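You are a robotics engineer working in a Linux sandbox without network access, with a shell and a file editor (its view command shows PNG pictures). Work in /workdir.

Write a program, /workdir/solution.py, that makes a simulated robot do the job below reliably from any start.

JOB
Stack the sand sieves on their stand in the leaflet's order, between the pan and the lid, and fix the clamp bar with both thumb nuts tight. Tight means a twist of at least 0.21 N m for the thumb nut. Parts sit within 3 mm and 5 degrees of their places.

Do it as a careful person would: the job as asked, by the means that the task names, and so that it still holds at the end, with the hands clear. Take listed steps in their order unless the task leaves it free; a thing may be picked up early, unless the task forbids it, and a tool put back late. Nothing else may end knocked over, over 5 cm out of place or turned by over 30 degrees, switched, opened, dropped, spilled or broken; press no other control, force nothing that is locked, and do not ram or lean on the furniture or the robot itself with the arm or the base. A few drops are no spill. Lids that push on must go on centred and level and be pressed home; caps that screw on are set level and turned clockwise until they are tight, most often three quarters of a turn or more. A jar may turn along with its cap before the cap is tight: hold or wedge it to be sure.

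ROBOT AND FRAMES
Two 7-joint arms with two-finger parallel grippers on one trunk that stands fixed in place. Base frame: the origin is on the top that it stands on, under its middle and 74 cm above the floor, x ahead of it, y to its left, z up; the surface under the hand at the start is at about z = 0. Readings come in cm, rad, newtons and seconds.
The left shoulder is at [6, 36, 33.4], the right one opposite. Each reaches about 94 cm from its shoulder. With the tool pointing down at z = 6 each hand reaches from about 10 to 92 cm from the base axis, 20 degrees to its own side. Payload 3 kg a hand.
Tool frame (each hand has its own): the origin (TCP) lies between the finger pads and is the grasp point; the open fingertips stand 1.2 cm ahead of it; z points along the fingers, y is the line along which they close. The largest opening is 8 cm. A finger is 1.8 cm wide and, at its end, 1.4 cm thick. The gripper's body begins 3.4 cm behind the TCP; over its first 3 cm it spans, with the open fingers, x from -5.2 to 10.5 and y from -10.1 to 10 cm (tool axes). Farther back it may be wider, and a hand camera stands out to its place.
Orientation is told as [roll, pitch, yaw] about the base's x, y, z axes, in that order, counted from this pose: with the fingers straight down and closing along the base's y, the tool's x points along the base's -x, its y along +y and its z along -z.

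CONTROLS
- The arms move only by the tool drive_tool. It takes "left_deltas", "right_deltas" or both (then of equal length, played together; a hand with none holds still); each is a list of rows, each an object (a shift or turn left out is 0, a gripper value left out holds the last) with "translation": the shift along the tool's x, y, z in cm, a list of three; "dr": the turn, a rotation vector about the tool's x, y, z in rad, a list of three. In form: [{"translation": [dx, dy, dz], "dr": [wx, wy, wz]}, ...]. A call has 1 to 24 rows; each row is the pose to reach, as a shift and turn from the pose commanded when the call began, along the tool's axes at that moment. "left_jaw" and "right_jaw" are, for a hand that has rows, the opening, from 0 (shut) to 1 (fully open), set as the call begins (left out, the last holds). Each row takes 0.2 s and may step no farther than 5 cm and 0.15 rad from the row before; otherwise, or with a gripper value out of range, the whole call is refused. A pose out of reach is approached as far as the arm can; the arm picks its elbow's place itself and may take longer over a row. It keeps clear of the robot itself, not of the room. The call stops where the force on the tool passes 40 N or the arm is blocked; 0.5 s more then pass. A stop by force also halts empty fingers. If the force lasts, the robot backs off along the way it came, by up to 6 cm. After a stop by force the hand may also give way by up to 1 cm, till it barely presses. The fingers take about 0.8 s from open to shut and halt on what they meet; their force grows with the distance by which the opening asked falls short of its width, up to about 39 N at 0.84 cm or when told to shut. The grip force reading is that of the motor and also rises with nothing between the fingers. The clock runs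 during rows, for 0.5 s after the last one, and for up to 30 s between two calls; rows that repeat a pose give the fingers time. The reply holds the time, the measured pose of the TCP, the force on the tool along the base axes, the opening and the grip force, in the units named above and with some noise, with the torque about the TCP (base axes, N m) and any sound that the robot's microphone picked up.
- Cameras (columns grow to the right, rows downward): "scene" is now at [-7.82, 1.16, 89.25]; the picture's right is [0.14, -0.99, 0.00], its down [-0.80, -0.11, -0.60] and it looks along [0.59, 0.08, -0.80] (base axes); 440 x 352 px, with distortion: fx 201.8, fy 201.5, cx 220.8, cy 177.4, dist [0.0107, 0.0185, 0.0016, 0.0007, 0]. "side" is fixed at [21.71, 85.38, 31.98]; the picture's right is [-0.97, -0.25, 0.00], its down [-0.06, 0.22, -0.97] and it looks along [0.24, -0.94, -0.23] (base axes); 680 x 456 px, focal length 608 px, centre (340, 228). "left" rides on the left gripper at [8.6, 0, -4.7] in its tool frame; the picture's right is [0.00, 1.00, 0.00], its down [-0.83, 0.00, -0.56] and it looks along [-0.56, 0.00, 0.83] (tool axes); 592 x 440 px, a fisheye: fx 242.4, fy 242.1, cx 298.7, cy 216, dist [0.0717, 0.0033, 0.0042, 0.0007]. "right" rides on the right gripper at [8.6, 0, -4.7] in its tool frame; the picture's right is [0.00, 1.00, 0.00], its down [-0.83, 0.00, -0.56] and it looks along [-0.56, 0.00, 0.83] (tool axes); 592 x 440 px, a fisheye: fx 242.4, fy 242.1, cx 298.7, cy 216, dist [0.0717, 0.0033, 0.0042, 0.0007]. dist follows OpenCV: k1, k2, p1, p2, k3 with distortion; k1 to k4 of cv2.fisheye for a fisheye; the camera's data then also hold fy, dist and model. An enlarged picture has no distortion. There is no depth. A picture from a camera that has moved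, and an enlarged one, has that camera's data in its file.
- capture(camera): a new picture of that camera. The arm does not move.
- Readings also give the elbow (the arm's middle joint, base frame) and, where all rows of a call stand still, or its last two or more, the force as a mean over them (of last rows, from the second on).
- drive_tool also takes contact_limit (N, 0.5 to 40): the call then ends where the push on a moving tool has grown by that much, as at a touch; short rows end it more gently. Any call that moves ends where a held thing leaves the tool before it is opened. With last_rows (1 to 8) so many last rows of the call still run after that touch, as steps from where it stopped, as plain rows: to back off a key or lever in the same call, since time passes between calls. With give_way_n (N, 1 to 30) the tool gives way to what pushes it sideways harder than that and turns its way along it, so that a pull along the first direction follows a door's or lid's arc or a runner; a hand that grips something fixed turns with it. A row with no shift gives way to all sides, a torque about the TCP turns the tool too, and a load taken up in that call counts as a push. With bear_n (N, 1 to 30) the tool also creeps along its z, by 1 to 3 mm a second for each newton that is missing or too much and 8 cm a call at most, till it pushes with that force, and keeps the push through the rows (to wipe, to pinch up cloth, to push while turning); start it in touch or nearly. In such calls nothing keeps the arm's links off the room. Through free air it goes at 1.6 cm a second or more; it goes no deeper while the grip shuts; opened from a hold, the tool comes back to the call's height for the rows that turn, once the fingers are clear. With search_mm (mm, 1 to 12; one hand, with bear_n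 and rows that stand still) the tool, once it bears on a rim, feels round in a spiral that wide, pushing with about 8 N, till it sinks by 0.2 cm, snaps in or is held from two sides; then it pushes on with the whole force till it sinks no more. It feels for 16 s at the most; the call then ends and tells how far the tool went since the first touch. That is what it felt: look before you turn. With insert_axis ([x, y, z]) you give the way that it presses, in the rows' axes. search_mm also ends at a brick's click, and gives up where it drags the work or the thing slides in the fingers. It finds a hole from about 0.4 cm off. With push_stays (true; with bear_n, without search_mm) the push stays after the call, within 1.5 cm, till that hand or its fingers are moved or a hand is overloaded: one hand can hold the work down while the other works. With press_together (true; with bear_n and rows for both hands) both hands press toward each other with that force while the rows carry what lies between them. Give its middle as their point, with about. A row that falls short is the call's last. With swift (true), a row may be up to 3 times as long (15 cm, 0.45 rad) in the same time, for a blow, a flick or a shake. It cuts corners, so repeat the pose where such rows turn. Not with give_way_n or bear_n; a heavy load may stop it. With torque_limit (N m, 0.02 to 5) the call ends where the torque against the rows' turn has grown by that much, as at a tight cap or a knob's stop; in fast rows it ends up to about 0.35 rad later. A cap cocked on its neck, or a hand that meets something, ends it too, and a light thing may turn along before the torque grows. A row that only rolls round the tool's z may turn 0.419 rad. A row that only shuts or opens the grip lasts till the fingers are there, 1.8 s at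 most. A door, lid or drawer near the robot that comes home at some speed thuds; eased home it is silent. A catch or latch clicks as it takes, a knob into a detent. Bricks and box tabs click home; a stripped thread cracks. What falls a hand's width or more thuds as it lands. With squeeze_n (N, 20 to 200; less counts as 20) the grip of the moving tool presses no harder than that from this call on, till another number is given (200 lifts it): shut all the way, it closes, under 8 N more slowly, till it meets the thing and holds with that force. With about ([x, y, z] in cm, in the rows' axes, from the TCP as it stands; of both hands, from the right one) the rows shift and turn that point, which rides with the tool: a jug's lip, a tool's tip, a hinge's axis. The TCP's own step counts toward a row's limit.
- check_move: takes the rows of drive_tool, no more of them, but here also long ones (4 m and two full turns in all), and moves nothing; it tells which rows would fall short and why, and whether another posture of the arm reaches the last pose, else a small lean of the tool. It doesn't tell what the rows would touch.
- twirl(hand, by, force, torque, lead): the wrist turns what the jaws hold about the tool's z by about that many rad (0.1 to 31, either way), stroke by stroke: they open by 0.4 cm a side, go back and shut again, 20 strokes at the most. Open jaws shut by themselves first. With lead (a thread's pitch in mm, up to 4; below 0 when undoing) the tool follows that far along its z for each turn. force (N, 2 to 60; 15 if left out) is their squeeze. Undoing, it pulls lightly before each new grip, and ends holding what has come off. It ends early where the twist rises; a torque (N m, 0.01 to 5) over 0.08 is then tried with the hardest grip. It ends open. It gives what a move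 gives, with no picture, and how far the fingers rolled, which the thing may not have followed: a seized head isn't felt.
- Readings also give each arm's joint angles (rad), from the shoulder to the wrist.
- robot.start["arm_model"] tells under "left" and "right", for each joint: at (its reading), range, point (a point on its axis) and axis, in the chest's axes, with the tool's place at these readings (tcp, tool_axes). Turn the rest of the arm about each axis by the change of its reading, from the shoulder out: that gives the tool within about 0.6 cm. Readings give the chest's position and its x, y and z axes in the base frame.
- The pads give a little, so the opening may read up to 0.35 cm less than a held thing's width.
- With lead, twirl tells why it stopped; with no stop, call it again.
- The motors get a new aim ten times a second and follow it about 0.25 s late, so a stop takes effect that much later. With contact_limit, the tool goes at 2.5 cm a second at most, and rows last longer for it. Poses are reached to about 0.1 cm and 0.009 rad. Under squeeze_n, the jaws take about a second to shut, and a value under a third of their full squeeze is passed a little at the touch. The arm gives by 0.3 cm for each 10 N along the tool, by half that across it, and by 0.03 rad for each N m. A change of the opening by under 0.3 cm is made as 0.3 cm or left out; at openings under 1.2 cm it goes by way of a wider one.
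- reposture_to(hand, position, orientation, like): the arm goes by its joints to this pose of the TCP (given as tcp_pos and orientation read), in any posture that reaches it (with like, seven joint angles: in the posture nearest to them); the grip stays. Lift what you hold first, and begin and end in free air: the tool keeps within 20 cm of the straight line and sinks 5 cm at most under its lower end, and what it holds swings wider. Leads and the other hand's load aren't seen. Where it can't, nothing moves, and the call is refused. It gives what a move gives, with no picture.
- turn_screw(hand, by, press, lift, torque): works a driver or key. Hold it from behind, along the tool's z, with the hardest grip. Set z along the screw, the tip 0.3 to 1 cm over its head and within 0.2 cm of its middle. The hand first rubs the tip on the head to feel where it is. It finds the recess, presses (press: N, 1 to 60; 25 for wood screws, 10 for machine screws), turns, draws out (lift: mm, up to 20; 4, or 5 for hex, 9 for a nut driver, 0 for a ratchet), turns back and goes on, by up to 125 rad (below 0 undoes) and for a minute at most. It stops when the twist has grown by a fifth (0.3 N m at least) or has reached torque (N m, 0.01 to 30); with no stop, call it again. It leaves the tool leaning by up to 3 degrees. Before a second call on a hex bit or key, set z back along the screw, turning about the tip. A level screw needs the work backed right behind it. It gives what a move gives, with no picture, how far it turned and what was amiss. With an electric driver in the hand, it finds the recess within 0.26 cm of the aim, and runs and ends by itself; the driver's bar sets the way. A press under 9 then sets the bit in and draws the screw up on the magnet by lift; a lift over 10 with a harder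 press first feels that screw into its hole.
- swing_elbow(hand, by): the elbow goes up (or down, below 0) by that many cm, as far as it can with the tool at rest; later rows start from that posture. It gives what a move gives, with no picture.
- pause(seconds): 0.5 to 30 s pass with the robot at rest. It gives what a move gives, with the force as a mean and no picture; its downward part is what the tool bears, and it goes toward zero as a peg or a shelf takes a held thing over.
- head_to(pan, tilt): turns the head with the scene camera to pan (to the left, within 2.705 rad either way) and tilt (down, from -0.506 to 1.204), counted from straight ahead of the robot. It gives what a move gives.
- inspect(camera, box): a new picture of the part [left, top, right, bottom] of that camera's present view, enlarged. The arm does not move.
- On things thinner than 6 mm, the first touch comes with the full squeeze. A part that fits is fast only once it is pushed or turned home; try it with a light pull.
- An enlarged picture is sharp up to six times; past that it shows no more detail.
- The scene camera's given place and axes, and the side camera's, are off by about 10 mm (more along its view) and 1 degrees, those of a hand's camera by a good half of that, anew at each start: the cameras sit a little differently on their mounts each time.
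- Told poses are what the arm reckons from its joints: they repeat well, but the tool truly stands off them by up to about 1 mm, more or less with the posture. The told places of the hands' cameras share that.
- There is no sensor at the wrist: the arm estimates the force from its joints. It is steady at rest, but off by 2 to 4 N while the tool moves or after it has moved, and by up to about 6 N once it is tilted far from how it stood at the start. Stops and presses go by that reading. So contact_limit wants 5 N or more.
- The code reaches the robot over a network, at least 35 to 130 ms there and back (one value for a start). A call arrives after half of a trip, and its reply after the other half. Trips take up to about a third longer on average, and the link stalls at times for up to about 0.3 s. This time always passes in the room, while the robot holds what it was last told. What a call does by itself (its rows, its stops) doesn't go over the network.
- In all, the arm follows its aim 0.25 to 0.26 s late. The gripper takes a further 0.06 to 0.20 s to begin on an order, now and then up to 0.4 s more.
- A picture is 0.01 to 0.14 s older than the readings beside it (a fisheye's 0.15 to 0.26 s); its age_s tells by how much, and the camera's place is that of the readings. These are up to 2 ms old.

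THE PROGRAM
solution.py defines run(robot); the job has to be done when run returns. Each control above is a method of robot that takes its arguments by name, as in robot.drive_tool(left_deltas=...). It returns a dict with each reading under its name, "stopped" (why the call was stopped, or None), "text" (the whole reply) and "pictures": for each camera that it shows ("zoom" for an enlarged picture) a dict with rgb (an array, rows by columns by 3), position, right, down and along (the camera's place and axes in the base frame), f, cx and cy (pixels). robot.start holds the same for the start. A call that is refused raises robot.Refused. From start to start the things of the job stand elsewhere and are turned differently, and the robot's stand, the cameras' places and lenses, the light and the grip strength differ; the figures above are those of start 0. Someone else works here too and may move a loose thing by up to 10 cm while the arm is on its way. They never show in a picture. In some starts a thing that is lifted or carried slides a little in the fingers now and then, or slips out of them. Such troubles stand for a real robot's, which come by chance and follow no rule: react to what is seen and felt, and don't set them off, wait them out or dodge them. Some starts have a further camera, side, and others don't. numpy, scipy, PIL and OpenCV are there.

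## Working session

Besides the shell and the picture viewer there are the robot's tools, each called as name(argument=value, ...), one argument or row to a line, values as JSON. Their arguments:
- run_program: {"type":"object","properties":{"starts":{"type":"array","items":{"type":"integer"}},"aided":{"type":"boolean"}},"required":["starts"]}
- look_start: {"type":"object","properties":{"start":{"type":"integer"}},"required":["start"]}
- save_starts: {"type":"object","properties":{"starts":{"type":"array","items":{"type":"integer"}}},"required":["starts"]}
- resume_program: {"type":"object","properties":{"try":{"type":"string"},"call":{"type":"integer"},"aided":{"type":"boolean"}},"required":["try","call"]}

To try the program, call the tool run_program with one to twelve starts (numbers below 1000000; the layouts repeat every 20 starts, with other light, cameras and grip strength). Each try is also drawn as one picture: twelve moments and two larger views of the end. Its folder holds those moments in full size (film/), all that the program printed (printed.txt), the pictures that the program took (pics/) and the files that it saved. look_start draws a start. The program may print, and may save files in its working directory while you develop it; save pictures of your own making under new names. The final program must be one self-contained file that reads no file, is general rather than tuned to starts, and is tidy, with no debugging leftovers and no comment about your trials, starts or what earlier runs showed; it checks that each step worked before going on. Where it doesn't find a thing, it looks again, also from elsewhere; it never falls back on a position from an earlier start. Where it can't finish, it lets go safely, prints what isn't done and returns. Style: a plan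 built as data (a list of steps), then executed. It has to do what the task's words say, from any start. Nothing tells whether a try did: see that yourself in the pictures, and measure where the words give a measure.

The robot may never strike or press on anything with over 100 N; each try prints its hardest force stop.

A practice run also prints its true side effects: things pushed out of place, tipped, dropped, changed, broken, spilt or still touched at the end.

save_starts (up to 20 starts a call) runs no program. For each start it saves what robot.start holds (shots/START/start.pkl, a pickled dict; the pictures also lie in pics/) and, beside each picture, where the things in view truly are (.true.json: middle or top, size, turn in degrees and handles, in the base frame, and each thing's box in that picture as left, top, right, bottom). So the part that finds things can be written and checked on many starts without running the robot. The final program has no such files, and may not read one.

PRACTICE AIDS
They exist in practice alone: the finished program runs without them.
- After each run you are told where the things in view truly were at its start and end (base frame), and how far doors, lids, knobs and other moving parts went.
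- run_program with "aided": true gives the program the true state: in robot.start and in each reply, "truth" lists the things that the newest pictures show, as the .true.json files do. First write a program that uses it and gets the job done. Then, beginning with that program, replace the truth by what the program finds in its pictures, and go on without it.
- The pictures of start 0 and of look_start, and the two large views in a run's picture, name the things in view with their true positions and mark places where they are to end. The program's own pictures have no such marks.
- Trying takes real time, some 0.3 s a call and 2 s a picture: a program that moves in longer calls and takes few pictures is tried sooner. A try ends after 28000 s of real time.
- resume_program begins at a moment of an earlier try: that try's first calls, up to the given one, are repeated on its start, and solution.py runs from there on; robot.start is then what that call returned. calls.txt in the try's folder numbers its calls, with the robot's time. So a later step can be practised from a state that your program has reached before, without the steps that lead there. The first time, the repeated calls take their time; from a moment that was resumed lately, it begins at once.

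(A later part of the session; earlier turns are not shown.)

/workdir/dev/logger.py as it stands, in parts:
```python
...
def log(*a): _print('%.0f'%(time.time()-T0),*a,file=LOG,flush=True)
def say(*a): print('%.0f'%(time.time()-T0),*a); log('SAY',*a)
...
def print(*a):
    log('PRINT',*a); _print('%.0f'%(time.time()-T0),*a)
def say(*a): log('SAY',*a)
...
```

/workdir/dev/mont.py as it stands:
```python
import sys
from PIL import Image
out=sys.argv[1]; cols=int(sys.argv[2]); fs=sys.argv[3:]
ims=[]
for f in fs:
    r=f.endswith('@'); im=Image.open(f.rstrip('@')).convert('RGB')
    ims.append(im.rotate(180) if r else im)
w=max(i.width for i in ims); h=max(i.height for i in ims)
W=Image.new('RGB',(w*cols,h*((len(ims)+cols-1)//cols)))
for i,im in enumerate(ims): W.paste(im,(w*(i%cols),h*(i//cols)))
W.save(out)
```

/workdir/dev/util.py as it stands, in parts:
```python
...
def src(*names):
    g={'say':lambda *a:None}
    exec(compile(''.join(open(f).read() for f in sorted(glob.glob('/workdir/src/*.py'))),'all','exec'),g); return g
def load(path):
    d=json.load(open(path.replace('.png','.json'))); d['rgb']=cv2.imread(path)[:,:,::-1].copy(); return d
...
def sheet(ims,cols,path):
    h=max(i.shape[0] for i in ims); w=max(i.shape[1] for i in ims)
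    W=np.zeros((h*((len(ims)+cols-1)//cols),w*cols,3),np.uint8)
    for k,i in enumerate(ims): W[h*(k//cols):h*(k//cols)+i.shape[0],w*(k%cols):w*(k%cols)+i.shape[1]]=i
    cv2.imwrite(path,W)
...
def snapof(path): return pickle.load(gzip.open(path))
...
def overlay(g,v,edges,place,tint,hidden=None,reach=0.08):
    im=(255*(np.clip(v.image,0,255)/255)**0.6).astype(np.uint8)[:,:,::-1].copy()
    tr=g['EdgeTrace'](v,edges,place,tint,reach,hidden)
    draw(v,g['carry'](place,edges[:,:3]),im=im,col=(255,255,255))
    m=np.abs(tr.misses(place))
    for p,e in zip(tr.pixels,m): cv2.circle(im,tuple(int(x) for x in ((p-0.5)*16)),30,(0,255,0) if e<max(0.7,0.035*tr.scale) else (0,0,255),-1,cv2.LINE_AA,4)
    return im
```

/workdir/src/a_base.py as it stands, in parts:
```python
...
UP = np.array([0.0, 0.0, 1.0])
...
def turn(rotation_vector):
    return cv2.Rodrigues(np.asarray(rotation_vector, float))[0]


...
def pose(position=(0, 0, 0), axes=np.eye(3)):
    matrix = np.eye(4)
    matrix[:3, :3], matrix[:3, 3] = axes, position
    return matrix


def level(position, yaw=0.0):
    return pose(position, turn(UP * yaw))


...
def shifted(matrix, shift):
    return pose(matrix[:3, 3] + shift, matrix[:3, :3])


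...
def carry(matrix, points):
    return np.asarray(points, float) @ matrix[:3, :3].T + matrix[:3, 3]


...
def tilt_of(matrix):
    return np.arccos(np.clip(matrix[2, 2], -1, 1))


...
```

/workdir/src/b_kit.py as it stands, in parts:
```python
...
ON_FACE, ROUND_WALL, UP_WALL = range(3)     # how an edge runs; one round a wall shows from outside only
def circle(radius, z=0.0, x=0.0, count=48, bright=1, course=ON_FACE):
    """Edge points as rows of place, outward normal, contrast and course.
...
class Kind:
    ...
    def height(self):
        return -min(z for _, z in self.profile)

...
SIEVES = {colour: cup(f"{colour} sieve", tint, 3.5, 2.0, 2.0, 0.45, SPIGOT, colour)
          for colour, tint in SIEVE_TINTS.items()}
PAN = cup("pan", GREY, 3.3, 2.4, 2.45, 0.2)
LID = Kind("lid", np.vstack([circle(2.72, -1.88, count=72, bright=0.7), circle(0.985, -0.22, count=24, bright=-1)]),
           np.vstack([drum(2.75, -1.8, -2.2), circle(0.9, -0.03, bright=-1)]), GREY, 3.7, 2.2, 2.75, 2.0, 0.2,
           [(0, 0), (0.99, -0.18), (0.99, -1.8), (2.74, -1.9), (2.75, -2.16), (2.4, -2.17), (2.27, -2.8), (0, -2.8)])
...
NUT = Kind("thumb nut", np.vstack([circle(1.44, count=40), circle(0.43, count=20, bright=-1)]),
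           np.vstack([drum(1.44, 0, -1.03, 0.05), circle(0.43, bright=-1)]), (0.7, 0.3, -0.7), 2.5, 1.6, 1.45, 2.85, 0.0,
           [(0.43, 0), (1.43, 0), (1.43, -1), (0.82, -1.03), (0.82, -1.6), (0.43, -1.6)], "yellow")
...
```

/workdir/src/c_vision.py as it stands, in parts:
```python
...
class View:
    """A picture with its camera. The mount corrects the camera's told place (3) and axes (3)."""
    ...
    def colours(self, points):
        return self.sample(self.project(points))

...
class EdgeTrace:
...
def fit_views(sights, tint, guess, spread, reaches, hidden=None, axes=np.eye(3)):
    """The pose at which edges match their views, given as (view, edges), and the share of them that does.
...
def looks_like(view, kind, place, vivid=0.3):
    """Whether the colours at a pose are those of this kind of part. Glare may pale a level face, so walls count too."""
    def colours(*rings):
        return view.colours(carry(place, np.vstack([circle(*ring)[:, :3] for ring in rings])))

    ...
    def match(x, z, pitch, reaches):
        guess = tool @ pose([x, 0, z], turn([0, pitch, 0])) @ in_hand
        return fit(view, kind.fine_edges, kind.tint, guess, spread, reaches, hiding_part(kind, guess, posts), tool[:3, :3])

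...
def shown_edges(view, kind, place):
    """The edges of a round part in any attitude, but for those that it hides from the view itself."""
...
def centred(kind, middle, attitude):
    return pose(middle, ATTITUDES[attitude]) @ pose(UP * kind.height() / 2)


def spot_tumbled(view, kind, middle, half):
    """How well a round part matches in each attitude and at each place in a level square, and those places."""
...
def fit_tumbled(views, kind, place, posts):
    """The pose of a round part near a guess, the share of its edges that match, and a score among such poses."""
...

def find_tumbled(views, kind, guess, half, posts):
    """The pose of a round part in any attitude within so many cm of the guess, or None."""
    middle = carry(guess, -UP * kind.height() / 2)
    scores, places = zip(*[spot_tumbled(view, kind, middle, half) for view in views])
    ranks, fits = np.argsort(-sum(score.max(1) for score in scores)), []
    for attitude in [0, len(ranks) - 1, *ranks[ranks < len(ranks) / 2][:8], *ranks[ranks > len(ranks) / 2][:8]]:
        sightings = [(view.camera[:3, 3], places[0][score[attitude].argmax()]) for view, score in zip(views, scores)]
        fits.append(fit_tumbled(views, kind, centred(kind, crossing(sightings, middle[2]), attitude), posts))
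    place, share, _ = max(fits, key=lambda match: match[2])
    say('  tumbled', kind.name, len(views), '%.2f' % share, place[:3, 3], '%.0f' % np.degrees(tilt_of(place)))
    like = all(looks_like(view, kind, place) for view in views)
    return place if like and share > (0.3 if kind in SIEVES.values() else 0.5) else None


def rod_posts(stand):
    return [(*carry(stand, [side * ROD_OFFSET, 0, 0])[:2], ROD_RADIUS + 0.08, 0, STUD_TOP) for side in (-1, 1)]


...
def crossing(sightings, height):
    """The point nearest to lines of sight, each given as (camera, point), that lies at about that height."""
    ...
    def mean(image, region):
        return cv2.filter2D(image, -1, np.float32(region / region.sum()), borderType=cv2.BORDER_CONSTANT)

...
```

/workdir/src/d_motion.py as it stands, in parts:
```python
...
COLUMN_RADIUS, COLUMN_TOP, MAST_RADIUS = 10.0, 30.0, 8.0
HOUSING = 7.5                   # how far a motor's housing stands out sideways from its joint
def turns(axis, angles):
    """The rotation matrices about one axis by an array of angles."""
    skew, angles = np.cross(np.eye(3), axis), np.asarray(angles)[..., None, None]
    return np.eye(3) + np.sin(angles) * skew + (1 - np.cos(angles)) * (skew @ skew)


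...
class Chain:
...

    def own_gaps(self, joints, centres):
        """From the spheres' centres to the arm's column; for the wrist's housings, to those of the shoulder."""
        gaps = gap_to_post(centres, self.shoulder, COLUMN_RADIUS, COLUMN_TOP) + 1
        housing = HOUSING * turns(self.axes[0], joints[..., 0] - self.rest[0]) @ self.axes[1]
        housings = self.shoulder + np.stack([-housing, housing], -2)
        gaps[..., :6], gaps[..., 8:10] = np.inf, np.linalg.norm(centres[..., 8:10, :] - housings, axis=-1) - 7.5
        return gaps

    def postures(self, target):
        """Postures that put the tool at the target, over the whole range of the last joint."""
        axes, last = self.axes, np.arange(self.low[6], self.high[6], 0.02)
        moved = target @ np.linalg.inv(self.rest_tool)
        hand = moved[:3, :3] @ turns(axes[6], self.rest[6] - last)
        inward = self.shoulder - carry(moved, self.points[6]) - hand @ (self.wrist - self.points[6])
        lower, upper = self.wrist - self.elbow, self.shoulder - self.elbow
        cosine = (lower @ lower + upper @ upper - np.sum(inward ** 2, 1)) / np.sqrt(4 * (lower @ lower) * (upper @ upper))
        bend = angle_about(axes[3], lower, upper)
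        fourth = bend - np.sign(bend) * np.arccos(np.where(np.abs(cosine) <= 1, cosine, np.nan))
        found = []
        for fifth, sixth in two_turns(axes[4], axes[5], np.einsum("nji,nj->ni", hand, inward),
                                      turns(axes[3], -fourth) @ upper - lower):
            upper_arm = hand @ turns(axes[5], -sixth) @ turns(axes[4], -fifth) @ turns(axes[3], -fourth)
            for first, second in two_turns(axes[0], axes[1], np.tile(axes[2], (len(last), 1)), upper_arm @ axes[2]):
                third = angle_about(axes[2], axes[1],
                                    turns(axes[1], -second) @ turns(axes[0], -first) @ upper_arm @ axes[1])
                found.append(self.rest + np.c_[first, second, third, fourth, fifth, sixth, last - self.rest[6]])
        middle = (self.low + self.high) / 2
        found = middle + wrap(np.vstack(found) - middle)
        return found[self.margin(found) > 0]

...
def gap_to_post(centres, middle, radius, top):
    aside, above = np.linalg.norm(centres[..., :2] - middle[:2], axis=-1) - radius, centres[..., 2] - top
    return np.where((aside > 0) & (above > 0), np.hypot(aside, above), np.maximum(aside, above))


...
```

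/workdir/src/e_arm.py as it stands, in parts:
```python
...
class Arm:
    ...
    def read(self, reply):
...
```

```bash
cd /workdir && python3 - <<'EOF'
import re
p='src/d_motion.py'; s=open(p).read()
old=s[s.index('    def own_gaps'):s.index('    def postures')]
new='''    def own_gaps(self, joints, centres):
        """From the spheres' centres to the arm's column; for the wrist's motor, to the shoulder's housings."""
        gaps = gap_to_post(centres, self.shoulder, COLUMN_RADIUS, COLUMN_TOP) + 1
        housing = HOUSING * turns(self.axes[0], joints[..., 0] - self.rest[0]) @ self.axes[1]
        housings = self.shoulder + np.stack([-housing, housing], -2)
        gaps[..., :6], gaps[..., 8] = np.inf, np.linalg.norm(centres[..., [8], :] - housings, axis=-1).min(-1) - 9.5
        gaps[..., 9] = np.inf
        return gaps

'''
new=new.replace("""        gaps[..., :6], gaps[..., 8] = np.inf, np.linalg.norm(centres[..., [8], :] - housings, axis=-1).min(-1) - 9.5
        gaps[..., 9] = np.inf
""","""        gaps[..., :6] = gaps[..., 9] = np.inf
        gaps[..., 8] = np.linalg.norm(centres[..., [8], :] - housings, axis=-1).min(-1) - 9.5
""")
open(p,'w').write(s.replace(old,new))
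EOF
grep -E "PRINT" runs/035_start6/log.txt | head -24 | cut -c1-200
```

```text
70 PRINT DROP pan [([57.2, -59.4, 2.8], -155.0, 90)] 34
76 PRINT Trouble in 'set the pan on the stand': the pan is not seen in the fingers
749 PRINT Trouble in 'set the pan on the stand': the pan is nowhere to be seen
1483 PRINT Trouble in 'set the pan on the stand': the pan is nowhere to be seen
2243 PRINT Trouble in 'set the pan on the stand': the pan is nowhere to be seen
2895 PRINT Trouble in 'set the pan on the stand': the pan is nowhere to be seen
2899 PRINT FAILED 5 set the pan on the stand
2926 PRINT DROP blue sieve [([49.7, 2.9, 1.3], -180.0, 0)] 604
2930 PRINT Trouble in 'stack the leaflet's sieve no. 1': the blue sieve is not seen in the fingers
3095 PRINT Trouble in 'stack the leaflet's sieve no. 1': the blue sieve did not go down onto its seat
3146 PRINT   put_back [([42.6, 20.5, 2.2], -12.0, 0)]
3146 PRINT Trouble in 'stack the leaflet's sieve no. 1': the blue sieve swivelled in the fingers by 4 degrees
3327 PRINT Trouble in 'stack the leaflet's sieve no. 1': the blue sieve did not go down onto its seat
3420 PRINT Trouble in 'stack the leaflet's sieve no. 1': the blue sieve did not go down onto its seat
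3453 PRINT   put_back [([42.6, 20.4, 2.2], -161.0, 0)]
3455 PRINT FAILED 6 stack the leaflet's sieve no. 1
3571 PRINT Trouble in 'stack the leaflet's sieve no. 2': the green sieve did not go down onto its seat
3636 PRINT Trouble in 'stack the leaflet's sieve no. 2': the green sieve did not go down onto its seat
3706 PRINT Trouble in 'stack the leaflet's sieve no. 2': the green sieve did not go down onto its seat
3803 PRINT Trouble in 'stack the leaflet's sieve no. 2': the green sieve did not go down onto its seat
3877 PRINT Trouble in 'stack the leaflet's sieve no. 2': the green sieve did not go down onto its seat
3908 PRINT   put_back [([42.7, 20.5, 4.2], -127.0, 0)]
3911 PRINT FAILED 7 stack the leaflet's sieve no. 2
3954 PRINT DROP yellow sieve [([50.0, 24.4, 1.9], 109.0, 168)] 955
```

```bash
cd /workdir && f(){ awk -v a="$2" -v b="$3" '$1>=a && $1<=b' runs/035_start$1/log.txt | grep -E "SAY|PRINT|ENTER" | cut -c1-150 | awk '{k=$2$3$4$5$6; if(k!=p)print; p=k}' | head -${4:-14}; }; echo "== 8 lid"; f 8 1699 1940 20; echo "== 14 blue"; f 14 414 800 24; echo "== 11 nut"; f 11 3273 3480 14; echo "== 15 pan"; f 15 258 345; echo "== 15 lid"; f 15 1291 1480 20
```

```text
== 8 lid
1699 PRINT Trouble in 'put on the lid': the lid is not seen in the fingers
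1714 SAY   find lid 0.00
1714 ENTER survey_tumbled lid
1720 SAY   tumbled lid 1 0.41 [30.97  1.32 17.35] 42
1720 ENTER pick_up lid
1720 ENTER search_part lid
1734 SAY   find clamp bar 0.97
1736 SAY   find thumb nut 0.89
1737 SAY   find thumb nut 0.82
1758 ENTER survey_tumbled lid
1779 SAY   tumbled lid 1 0.86 [28.37 -8.02  0.96] 136
1790 SAY   tumbled lid 2 0.86 [28.36 -7.83  0.64] 136
1808 SAY   refit lid 0.47 [28.52 -7.81  0.55] 133
1812 PRINT Trouble in 'put on the lid': the right hand stopped at [27.2 -9.1  2.4]: stopped in row 3 (right hand): the force on the tool changed by as
1833 SAY   find lid 0.00
1833 ENTER survey_tumbled lid
1839 SAY   tumbled lid 1 0.40 [30.26  2.12 15.72] 132
1839 ENTER pick_up lid
1839 ENTER search_part lid
1854 SAY   find clamp bar 0.97
== 14 blue
414 PRINT Trouble in 'stack the leaflet's sieve no. 1': the blue sieve is not seen in the fingers
432 SAY   find blue sieve 0.00
432 ENTER survey_tumbled blue sieve
435 SAY   tumbled blue sieve 1 0.61 [39.13  3.2   7.32] 17
435 ENTER pick_up blue sieve
435 ENTER search_part blue sieve
444 SAY   find green sieve 0.97
446 SAY   find yellow sieve 0.91
447 SAY   find purple sieve 1.00
449 SAY   find red sieve 0.88
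451 SAY   find lid 0.00
456 SAY   find thumb nut 0.00
486 ENTER survey_tumbled blue sieve
503 SAY   tumbled blue sieve 1 0.53 [28.13  6.74  3.29] 88
511 SAY   tumbled blue sieve 2 0.72 [28.22  6.76  3.47] 90
524 SAY   refit blue sieve 0.10 [28.03  6.75  3.56] 92
524 ENTER search_part blue sieve
535 SAY   find green sieve 0.96
537 SAY   find yellow sieve 0.92
539 SAY   find purple sieve 0.97
540 SAY   find red sieve 0.88
542 SAY   find lid 0.00
550 SAY   find clamp bar 0.00
552 SAY   find thumb nut 0.00
== 11 nut
3273 PRINT Trouble in 'screw on the second thumb nut': the thumb nut is not seen in the fingers
3282 SAY   find thumb nut 0.00
3282 ENTER pick_up thumb nut
3282 ENTER search_part thumb nut
3311 ENTER survey_tumbled thumb nut
3334 SAY   tumbled thumb nut 1 0.77 [ 32.25 -12.89  -0.42] 179
3342 SAY   tumbled thumb nut 2 0.85 [ 32.28 -13.01  -0.22] 178
3359 SAY   refit thumb nut 0.84 [ 32.41 -12.94   0.18] 179
3361 PRINT Trouble in 'screw on the second thumb nut': the right hand stopped at [ 32.4 -13.   10.1]: stopped in row 1 (right hand): the force on the 
3386 SAY   find thumb nut 0.00
3386 ENTER pick_up thumb nut
3386 ENTER search_part thumb nut
3416 ENTER survey_tumbled thumb nut
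3440 SAY   tumbled thumb nut 1 0.80 [ 32.23 -12.92  -0.34] 179
== 15 pan
258 PRINT   put_back [([30.1, -21.6, 2.1], 170.0, 0)]
258 ENTER pick_up pan
258 ENTER search_part pan
270 SAY   find yellow sieve 0.00
290 ENTER survey_tumbled pan
310 SAY   tumbled pan 1 0.94 [ 30.08 -21.66   3.3 ] 1
321 SAY   tumbled pan 2 0.96 [ 30.08 -21.64   3.27] 0
335 SAY   find pan 0.87
342 SAY   find pan 0.00
342 PRINT Trouble in 'set the pan on the stand': the pan is not between the fingers
== 15 lid
1291 PRINT Trouble in 'put on the lid': the lid is not seen in the fingers
1303 SAY   find lid 0.00
1303 ENTER survey_tumbled lid
1307 SAY   tumbled lid 1 0.42 [30.5  -1.15 17.26] 43
1307 ENTER pick_up lid
1307 ENTER search_part lid
1319 SAY   find clamp bar 1.00
1321 SAY   find thumb nut 0.78
1322 SAY   find thumb nut 0.74
1353 ENTER survey_tumbled lid
1375 SAY   tumbled lid 1 0.98 [ 32.7  -24.85   4.13] 11
1389 SAY   tumbled lid 2 0.90 [ 32.71 -24.85   4.04] 11
1415 SAY   refit lid 0.76 [ 32.72 -24.86   4.1 ] 12
1429 SAY   refit lid 0.82 [ 32.76 -24.85   4.15] 11
1440 SAY   refit lid 0.81 [ 32.74 -24.85   4.13] 12
1462 SAY   refit lid 0.78 [ 32.78 -24.82   4.2 ] 11
1477 SAY   refit lid 0.81 [ 32.77 -24.85   4.16] 11
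1478 PRINT Trouble in 'put on the lid': no hand got over the lid
```

```bash
cd /workdir && cat dev/fails.py; ls runs/035_start0/pics | tail -5
```

```text
import sys,re,glob,os,subprocess
out=[]
for run in sys.argv[2:]:
    L=open(run+'/log.txt').read().split('\n')
    pics=sorted(p for p in glob.glob(run+'/pics/*.png') if not os.path.basename(p).startswith('000_'))
    pics.sort(key=lambda p:int(os.path.basename(p).split('_')[0]))
    k=-1; seen=set()
    for l in L:
        if re.match(r'\d+ \d+ (inspect|capture) ',l) and 'REFUSED' not in l: k+=1
        if 'PRINT' in l and re.search(sys.argv[1],l) and l.split(' ',1)[1] not in seen:
            seen.add(l.split(' ',1)[1]); out.append(pics[k]); print(pics[k],l)
subprocess.run(['python3','/workdir/dev/mont.py','/workdir/view/m.png','3',*out])
757_right.png
758_zoom.json
758_zoom.png
762_zoom.json
762_zoom.png
```

```bash
cd /workdir && cat > dev/pick.py <<'EOF'
"""pick.py run regex [nth[,nth]] ... : the picture taken last before matching log lines"""
import sys,re,glob,os,subprocess
out=[]; A=sys.argv[1:]
for run,rx,nth in zip(A[::3],A[1::3],A[2::3]):
    run='/workdir/runs/'+run; L=open(run+'/log.txt').read().split('\n')
    pics=sorted((p for p in glob.glob(run+'/pics/*.png') if not os.path.basename(p).startswith('000_')),key=lambda p:int(os.path.basename(p).split('_')[0]))
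    k=-1; hits=[]
    for l in L:
        if re.match(r'\d+ \d+ (inspect|capture) ',l) and 'REFUSED' not in l: k+=1
        if re.search(rx,l): hits.append(pics[k])
    for n in nth.split(','): out.append(hits[int(n)]); print(out[-1])
subprocess.run(['python3','/workdir/dev/mont.py','/workdir/view/m.png','3',*out])
EOF
python3 dev/pick.py 035_start0 'hand stopped' 0 035_start8 'hand stopped at .27' 0 035_start8 'not between' 0 035_start14 'tumbled blue sieve 2' 0 035_start14 'refit blue' 0 035_start15 'pan is not between' 0; grep -B6 -m1 "PRINT.*hand stopped" runs/035_start0/log.txt | cut -c1-260; grep -A3 "1415 SAY   refit lid" runs/035_start15/log.txt | cut -c1-330
```

```text
/workdir/runs/035_start0/pics/606_zoom.png
/workdir/runs/035_start8/pics/741_zoom.png
/workdir/runs/035_start8/pics/782_zoom.png
/workdir/runs/035_start14/pics/224_zoom.png
/workdir/runs/035_start14/pics/231_zoom.png
/workdir/runs/035_start15/pics/160_zoom.png
1298 551 pause {'seconds': 0.5} ->  []
1300 552 inspect {'camera': 'right', 'box': [246, 51, 360, 307]} ->  
1301 SAY   find clamp bar 0.83
1301 553 check_move {'right_deltas': ([-0.34, -0.23, 8.56], [0.02, 0.016, -0.016], 3)} ->  ['every row is in reach']
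1302 554 drive_tool {'right_deltas': ([-0.34, -0.23, 0.0], [0.02, 0.016, -0.016], 1)} -> t779.2 p[38.97, -18.71, 10.54] o[-0.019, 0.012, -0.456] q[-0.1   0.01  0.58  2.8  -0.01  0.36  0.95] F[-2.7, 1.4, -1.2] T[-0.13, -0.07, -0.12] w4.17 g0.1 []
1306 555 drive_tool {'right_deltas': ([-0.14, 0.17, 8.56], [0.0, 0.0, 0.0], 3), 'contact_limit': 10} -> t783.5 p[38.95, -18.73, 2.2] o[-0.018, 0.012, -0.455] q[ 0.15  0.34  0.2   2.72 -0.57  0.13  1.36] F[-0.3, -1.1, 2.0] T[0.13, -0.05, 0.03] w4.17 g0.0 ["stop
1306 PRINT Trouble in 'lay the clamp bar over the studs': the right hand stopped at [ 39.  -18.7   2.2]: stopped in row 3 (right hand): the force on the tool changed by as much as was asked; the commanded pose now lies on the row's line, as far along as the to
1415 SAY   refit lid 0.76 [ 32.72 -24.86   4.1 ] 12
1415 554 check_move {'right_deltas': ([-1.54, 0.01, 7.7], [0.0, 0.0, 0.0], 3)} ->  ['right hand would fall short: row 3 (row 3: joint 3, 5 at its end (1 is at the shoulder); short by 2.8 cm and 0.017 rad; another posture of the arm reaches the last pose)']
1426 555 reposture_to {'hand': 'right', 'position': [33.01, -24.8, 10.5], 'orientation': [0.0, 0.2, -2.94], 'like': [-1.42, -0.24, 1.56, 2.81, -2.05, -0.28, -1.09]} -> t882.9 p[33.04, -24.87, 10.51] o[0.002, 0.201, -2.937] q[-1.41 -0.25  1.54  2.81 -2.01 -0.29 -1.13] F[2.5, 2.0, 0.4] T[-0.01, 0.16, -0.2] w7.34 g0.1 []
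1427 556 drive_tool {'right_deltas': ([0, 0, 0], [0], 1), 'right_jaw': 0.91} -> t883.8 p[33.03, -24.87, 10.5] o[0.0, 0.201, -2.937] q[-1.41 -0.25  1.54  2.81 -2.01 -0.29 -1.13] F[2.4, 1.8, 0.4] T[0.0, 0.16, -0.21] w7.34 g0.1 []
```

View /workdir/view/m.png

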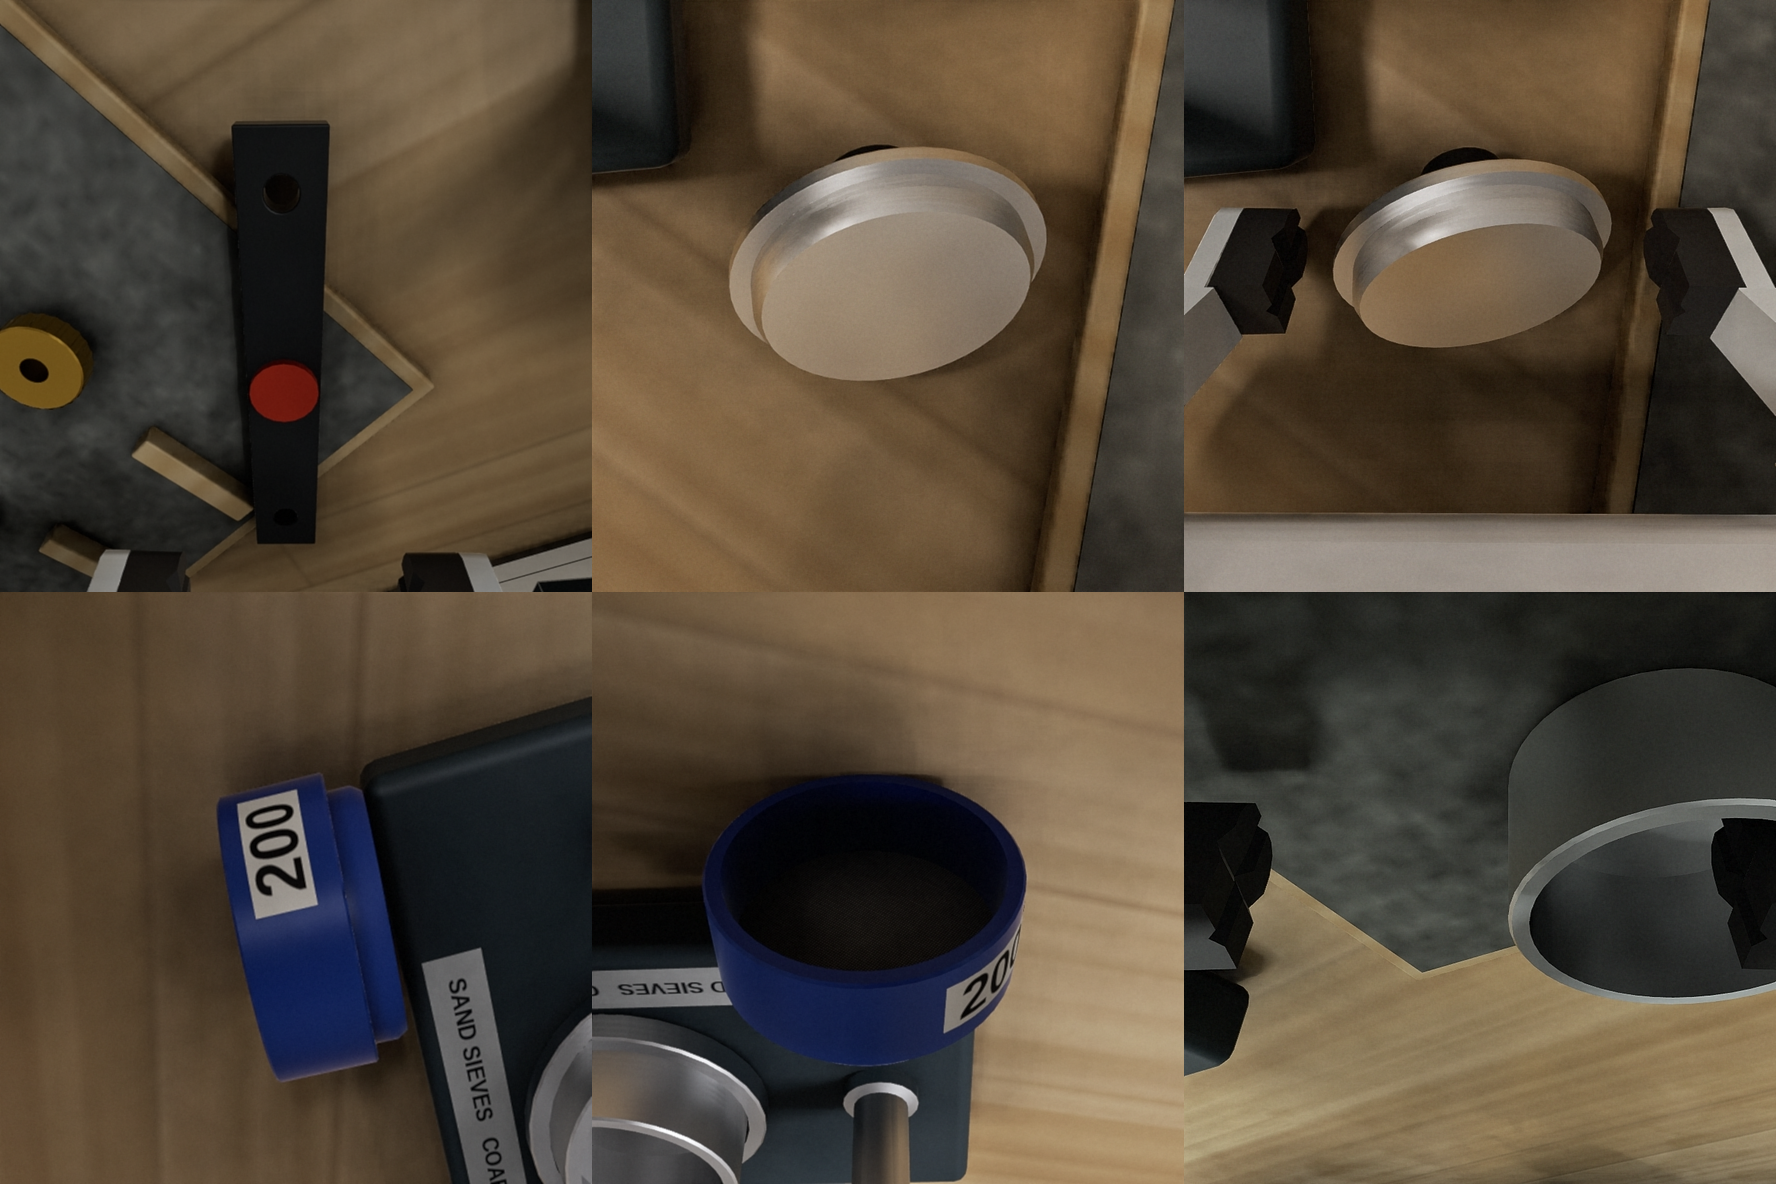

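```bash
cd /workdir && ls runs/035_start14/pics | grep -E "^2(1[5-9]|2[0-9]|3[01])_.*png" | tr '\n' ' '; cat > dev/t_refit.py <<'EOF'
from util import *
g=src(); globals().update({k:v for k,v in g.items() if not k.startswith('__')})
R='/workdir/runs/035_start14/'; sn=snapof(R+'snap_6.pkl.gz'); m=sn['arms'][0][0]; stand=sn['room'][1]
V=[View(load(R+'pics/%s_zoom.png'%n),m) for n in sys.argv[1:]]
K=SIEVES['blue']; posts=rod_posts(stand); ims=[]
guess=pose([28.2,6.76,3.3],turn([0,-np.pi/2,0]))
for vs in([V[0]],[V[1]],V[:2],[V[2]],V):
    t=time.time(); p=find_tumbled(vs,K,guess,2,posts); 
    print(len(vs),None if p is None else (p[:3,3],p[:3,2],fit_tumbled(vs,K,p,posts)[1]),'%.1f'%(time.time()-t),[v.camera[:3,3] for v in vs])
    if len(vs)==2: ims+=[overlay(g,v,shown_edges(v,K,p),p,K.tint) for v in V]
sheet([cv2.resize(i,None,fx=0.7,fy=0.7,interpolation=cv2.INTER_AREA) for i in ims],3,'/workdir/view/m.png')
EOF
grep -E "^(486|48[0-9]|49[0-9]|50[0-9]|51[01]) " runs/035_start14/log.txt | grep -E "inspect|SAY" | cut -c1-100
```

```text
215_zoom.png 216_zoom.png 217_zoom.png 218_zoom.png 219_zoom.png 220_zoom.png 224_zoom.png 231_zoom.png 500 189 inspect {'camera': 'left', 'box': [101, 58, 169, 136]} ->  
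503 SAY   tumbled blue sieve 1 0.53 [28.13  6.74  3.29] 88
508 192 inspect {'camera': 'left', 'box': [261, 106, 358, 198]} ->  
511 SAY   tumbled blue sieve 2 0.72 [28.22  6.76  3.47] 90
```

```bash
cd /workdir/dev && OMP_NUM_THREADS=1 python3 t_refit.py 220 224 231
```

```text
1 (array([28.11,  6.85,  3.33]), array([-0.98, -0.21,  0.03]), np.float64(0.536697247706422)) 1.4 [array([27.68, 27.94, 32.68])]
1 (array([28.28,  6.58,  3.18]), array([-0.97, -0.24, -0.01]), np.float64(0.838150289017341)) 1.4 [array([28.  , 16.1 , 28.67])]
2 (array([28.19,  6.8 ,  3.47]), array([-0.97, -0.23,  0.01]), np.float64(0.7280595034009844)) 2.9 [array([27.68, 27.94, 32.68]), array([28.  , 16.1 , 28.67])]
1 None 1.4 [array([19.25,  4.59, 13.49])]
3 (array([28.22,  6.31,  2.46]), array([-0.98, -0.21,  0.01]), np.float64(0.41093475677880437)) 4.3 [array([27.68, 27.94, 32.68]), array([28.  , 16.1 , 28.67]), array([19.25,  4.59, 13.49])]
```

View /workdir/view/m.png

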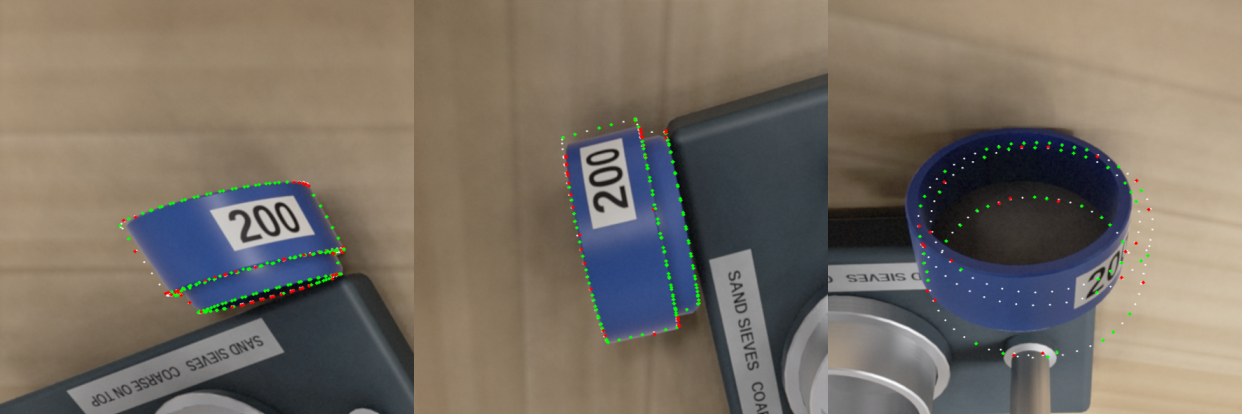

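```bash
cd /workdir && cat dev/t_drop3.py | cut -c1-260
```

```text
from t_drop1 import *
W=[]
for f in sorted(glob.glob('/workdir/runs/034_*/drops.pkl.gz')):
    d=snapof(f); done={}
    for k,s in enumerate(d['shots']):
        if not s['name']:
            mid=carry(s['tool'],[-3,0,0])
            for t in s['truth']:
                if t['name'] in KINDS and t['name']!='clamp bar' and t['tilt']>20 and np.abs(np.array(t['centre'][:2])-mid[:2]).max()<19:
                    key=(t['name'],round(t['centre'][0])); done[key]=done.get(key,0)+1
                    if done[key]<=2: W.append((f.split('/')[3][9:],k,s,t,d['stand'],d['leaflet']))
def three(i):
    cv2.setNumThreads(1); run,k,s,t,stand,leaf=W[i]; kind=KINDS[t['name']]; v=View(s['pic'],s['mount']); t0=time.time(); c=np.array(t['centre'])
    ms=tumbled_candidates(v,kind,carry(s['tool'],[-3,0,0]))
    def lies(p):
        b,a,_=carry(np.linalg.inv(leaf),p[:3,3]); return apart(p,stand)>4 and (b<0 or abs(a)>21)
    ms=[(sc,carry(p,[0,0,-kind.height()/2])) for sc,p in ms if lies(p) and looks_like(v,kind,p,0.15)]
    def off(m,c): r=unit(m-v.camera[:3,3]); d=c-m; return np.linalg.norm(d-r*(d@r))
    others=[np.array(o['centre']) for o in s['truth'] if o is not t and o['name'] in KINDS and o['name']!='clamp bar']
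    ms=[m for m in ms if off(m[1],c)<1.5 or all(off(m[1],o)>2 for o in others)]
    rank=[n for n,m in enumerate(ms) if off(m[1],c)<1.5]
    return run,k,t['name'],t['tilt'],rank[:1],'%.1f'%(ms[rank[0]][0] if rank else 0),'%.1f'%max([m[0] for m in ms if off(m[1],c)>3]+[0]),len(ms),'%.0f cm'%np.linalg.norm(c[:2]-v.camera[:2,3]),'%.0fs'%(time.time()-t0)
if __name__=='__main__':
    print(len(W))
    for r in Pool(2).imap(three,range(len(W))): print(*r,flush=True)
```

```bash
cd /workdir && python3 - <<'EOF'
p='src/c_vision.py'; s=open(p).read()
old=s[s.index('def find_tumbled'):s.index('def rod_posts')]
new='''def measure_tumbled(views, kind, place, posts):
    """The best pose of a round part within about a cm of a guess and in much the same attitude, or None."""
    for step in (0.7, 0.35):
        place, share, _ = max((fit_tumbled(views, kind, shifted(place, shift), posts)
                               for shift in product((0, -step, step), repeat=3)), key=lambda match: match[1])
    say('  tumbled', kind.name, len(views), '%.2f' % share, place[:3, 3], '%.0f' % np.degrees(tilt_of(place)))
    return place if share > (0.3 if kind in SIEVES.values() else 0.42) else None


def find_tumbled(views, kind, guess, half, posts):
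    """The pose of a round part in any attitude within so many cm of the guess, or None."""
    middle = carry(guess, -UP * kind.height() / 2)
    scores, places = zip(*[spot_tumbled(view, kind, middle, half) for view in views])
    ranks, fits = np.argsort(-sum(score.max(1) for score in scores)), []
    for attitude in [0, len(ranks) - 1, *ranks[ranks < len(ranks) / 2][:8], *ranks[ranks > len(ranks) / 2][:8]]:
        sightings = [(view.camera[:3, 3], places[0][score[attitude].argmax()]) for view, score in zip(views, scores)]
        fits.append(fit_tumbled(views, kind, centred(kind, crossing(sightings, middle[2]), attitude), posts))
    place = max(fits, key=lambda match: match[2])[0]
    return measure_tumbled(views, kind, place, posts) if all(looks_like(view, kind, place) for view in views) else None


'''
open(p,'w').write(s.replace(old,new))
EOF
cat > dev/t_refit2.py <<'EOF'
from util import *
from multiprocessing import Pool
g=src(); globals().update({k:v for k,v in g.items() if not k.startswith('__')})
KINDS={'sieve pan':PAN,'sieve lid':LID,'thumb nut':NUT,**{k.name:k for k in SIEVES.values()}}
W=[]
for f in sorted(glob.glob('/workdir/runs/034_*/drops.pkl.gz')):
    d=snapof(f); G={}
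    for s in d['shots']:
        if s['name'] in KINDS and s['truth'][0]['tilt']>5: G.setdefault((s['name'],round(s['truth'][0]['centre'][0])),[]).append(s)
    W+=[(f.split('/')[3][9:],ss,d['stand']) for ss in G.values() if len(ss)>=3]
def one(i):
    cv2.setNumThreads(1); run,ss,stand=W[i]; t=ss[0]['truth'][0]; K=KINDS[t['name']]; V=[View(s['pic'],s['mount']) for s in ss[:3]]; posts=rod_posts(stand); t0=time.time()
    out=[]; g['say']=lambda *a:out.append(a[3])
    def err(p): return 'none' if p is None else '%.2f/%.0f'%(np.linalg.norm(carry(p,-UP*K.height()/2)-t['centre']),np.degrees(tilt_of(p))-t['tilt'])
    p=find_tumbled(V[:2],K,level(np.array(t['centre'])+[0.7,-0.6,K.height()/2]),2,posts)
    q=None if p is None else measure_tumbled(V[2:],K,p,posts)
    r=None if p is None else measure_tumbled(V,K,p,posts)
    return run,t['name'],t['tilt'],err(p),err(q),err(r),*out,'%.0fs'%(time.time()-t0)
if __name__=='__main__':
    for r in Pool(2).imap(one,range(len(W))): print(*r,flush=True)
EOF
cd dev && OMP_NUM_THREADS=1 python3 t_refit.py 220 224 231 | cut -c1-110;  OMP_NUM_THREADS=1 timeout 500 python3 t_refit2.py
```

```text
1 (array([28.21,  6.7 ,  3.37]), array([-0.97, -0.23,  0.  ]), np.float64(0.5876777251184834)) 2.5 [array([27.
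1 (array([28.28,  6.58,  3.17]), array([-0.97, -0.24, -0.01]), np.float64(0.8670520231213873)) 2.4 [array([28.
2 (array([28.21,  6.76,  3.47]), array([-0.97, -0.23,  0.01]), np.float64(0.7344467179118509)) 4.9 [array([27.
1 None 2.4 [array([19.25,  4.59, 13.49])]
3 (array([28.26,  6.4 ,  2.78]), array([-0.97, -0.23,  0.  ]), np.float64(0.7654347479118268)) 7.5 [array([27.
0 green sieve 25 0.03/-1 0.05/-1 0.03/-1 0.90 0.84 0.86 10s
0 blue sieve 41 0.12/-0 0.16/0 0.19/-1 0.92 0.89 0.78 11s
0 sieve pan 90 none none none 2s
10 yellow sieve 180 0.61/-179 0.57/-179 0.63/-179 0.55 0.58 0.54 11s
11 purple sieve 16 0.13/0 0.12/3 0.02/-0 0.89 0.93 0.85 10s
12 blue sieve 14 0.13/-1 0.05/-0 0.10/-1 0.93 0.96 0.88 10s
12 purple sieve 63 0.16/-0 0.08/0 0.02/-0 0.73 0.71 0.72 10s
12 sieve pan 16 0.18/-1 0.29/3 0.15/-1 0.80 0.96 0.79 9s
12 thumb nut 90 1.91/5 none 2.09/5 0.81 0.31 0.56 9s
14 thumb nut 90 0.04/-0 0.23/-0 0.04/-0 0.76 0.69 0.76 9s
15 sieve lid 136 0.10/0 0.23/0 0.11/1 0.83 0.88 0.64 9s
15 sieve pan 15 0.24/-0 0.49/8 0.08/0 0.85 0.95 0.74 9s
6 yellow sieve 16 0.19/-0 0.16/0 0.15/-0 0.83 0.72 0.77 10s
6 red sieve 51 0.19/-0 0.13/-0 0.18/-0 0.80 0.82 0.79 11s
6 sieve pan 11 0.13/-1 0.22/-0 0.11/-0 0.79 0.90 0.82 9s
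8 blue sieve 24 0.08/-0 0.02/1 0.06/-0 0.90 0.91 0.89 11s
8 thumb nut 90 0.17/0 1.57/-0 0.15/-0 0.81 0.84 0.71 9s
```

```bash
cd /workdir/dev && cat > t_refit3.py <<'EOF'
from t_refit2 import *
ims=[]
for i in map(int,sys.argv[1:]):
    run,ss,stand=W[i]; t=ss[0]['truth'][0]; K=KINDS[t['name']]; V=[View(s['pic'],s['mount']) for s in ss[:3]]; posts=rod_posts(stand)
    guess=level(np.array(t['centre'])+[0.7,-0.6,K.height()/2]); middle=carry(guess,-UP*K.height()/2); views=V[:2]
    scores, places = zip(*[spot_tumbled(view, K, middle, 2) for view in views])
    ranks, fits = np.argsort(-sum(score.max(1) for score in scores)), []
    for attitude in [0, len(ranks) - 1, *ranks[ranks < len(ranks) / 2][:8], *ranks[ranks > len(ranks) / 2][:8]]:
        sightings = [(view.camera[:3, 3], places[0][score[attitude].argmax()]) for view, score in zip(views, scores)]
        fits.append(fit_tumbled(views, K, centred(K, crossing(sightings, middle[2]), attitude), posts))
    fits.sort(key=lambda m:-m[2]); print(t['centre'],[v.camera[:3,3].round() for v in V])
    for p,s,c in fits[:2]+[f for f in fits if abs(np.degrees(tilt_of(f[0]))-t['tilt'])<20][:1]: print('  ',carry(p,-UP*K.height()/2),'%.0f %.2f %.0f'%(np.degrees(tilt_of(p)),s,c),[looks_like(v,K,p) for v in views])
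    p=fits[0][0]; ims+=[cv2.resize(overlay(g,v,shown_edges(v,K,p),p,K.tint),(400,400),interpolation=cv2.INTER_AREA) for v in V]
sheet(ims,3,'/workdir/view/m.png')
EOF
OMP_NUM_THREADS=1 python3 t_refit3.py 2 3 8
```

```text
[35.4, -10.1, 2.8] [array([30.,  4., 32.]), array([ 44., -22.,  33.]), array([30., -4., 33.])]
   [ 35.41 -10.03   2.83] 90 0.70 87 [True, np.False_]
   [35.34 -9.96  2.67] 90 0.60 65 [True, True]
   [ 35.41 -10.03   2.83] 90 0.70 87 [True, np.False_]
[32.3, 9.5, 1.3] [array([44., 22., 33.]), array([29.,  4., 33.]), array([29., -5., 32.])]
   [32.28  9.51  0.68] 1 0.56 73 [np.True_, np.True_]
   [32.28  9.51  0.68] 1 0.56 73 [np.True_, np.True_]
   [32.24  9.47  1.02] 177 0.43 65 [np.True_, np.True_]
[37.5, -24.3, 2.2] [array([ 29., -28.,  32.]), array([ 29., -28.,  32.]), array([ 44., -22.,  32.])]
   [ 37.87 -24.16   0.58] 94 0.77 106 [np.True_, np.True_]
   [ 37.71 -24.29   1.17] 91 0.55 61 [np.True_, np.True_]
   [ 37.87 -24.16   0.58] 94 0.77 106 [np.True_, np.True_]
```

View /workdir/view/m.png

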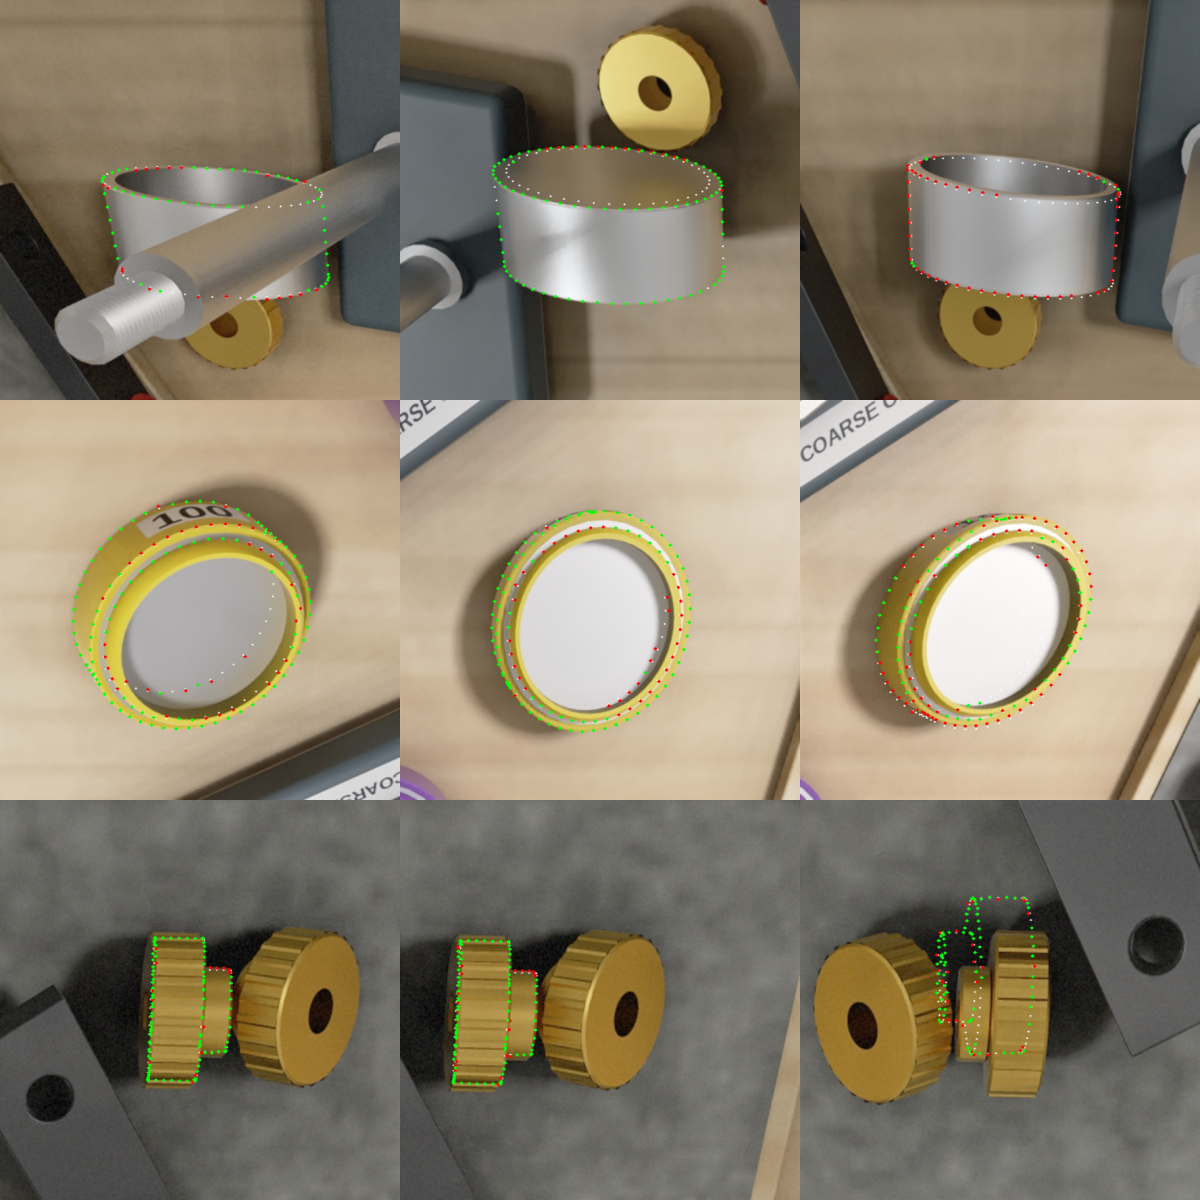

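```bash
cd /workdir/dev && cat > t_under.py <<'EOF'
from t_refit2 import *
import matplotlib; matplotlib.use('Agg')
EOF
cat > t_under.py <<'EOF'
from t_refit2 import *
S=[]
for f in sorted(glob.glob('/workdir/runs/034_*/drops.pkl.gz')):
    d=snapof(f); G={}
    for s in d['shots']:
        if s['name'] and s['name'].endswith(' sieve') and s['truth'][0]['tilt']>175: G.setdefault(s['name'],[]).append(s)
    S+=list(G.values())
R=np.arange(1.9,2.8,0.03); Z=np.arange(-2.9,-1.3,0.08); tot=0
for ss in S:
    t=ss[0]['truth'][0]; K=KINDS[t['name']]; V=[View(s['pic'],s['mount']) for s in ss]
    p=pose([*t['centre'][:2],0.0 if t['centre'][2]<1.7 else 0.9],turn([np.pi,0,0]))
    outer=np.vstack([circle(2.75,-0.04,bright=0,course=ROUND_WALL),circle(2.74,-1.97,bright=0)])
    p,a=fit_views([(v,outer) for v in V],K.tint,p,np.array([.3,.3,.001,0,0,0]),(0.3,0.2,0.1,0.08)); print(t['name'],len(V),p[:3,3],t['centre'],'%.2f'%a)
    M=np.zeros((len(Z),len(R)))
    for v in V:
        for i,z in enumerate(Z):
            for k,r in enumerate(R):
                a_,b_=(v.colours(carry(p,circle(r+e,z,count=72)[:,:3])) for e in(-0.04,0.04))
                M[i,k]+=np.mean(np.tanh(np.abs(a_-b_).max(1)/12))/len(V)
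    tot=tot+M/len(S)
from scipy.ndimage import maximum_filter
for i,k in zip(*np.where((tot==maximum_filter(tot,size=(5,3)))&(tot>0.45))): print('r %.2f z %.2f  %.2f'%(R[k],Z[i],tot[i,k]))
EOF
OMP_NUM_THREADS=1 python3 t_under.py
```

```text
yellow sieve 3 [32.26  9.51 -0.  ] [32.3, 9.5, 1.3] 0.58
purple sieve 2 [38.96  3.2   0.  ] [39.0, 3.2, 1.3] 0.62
purple sieve 2 [30.59 19.5   0.9 ] [30.6, 19.5, 2.2] 0.45
r 2.23 z -2.90  0.91
r 2.14 z -2.66  0.98
r 2.29 z -2.66  0.92
r 2.50 z -2.34  0.93
r 2.11 z -2.10  0.91
r 2.41 z -2.10  0.95
r 2.56 z -2.10  0.96
r 2.74 z -1.94  0.97
r 2.29 z -1.62  0.93
r 2.68 z -1.62  0.91
r 2.38 z -1.46  0.90
```

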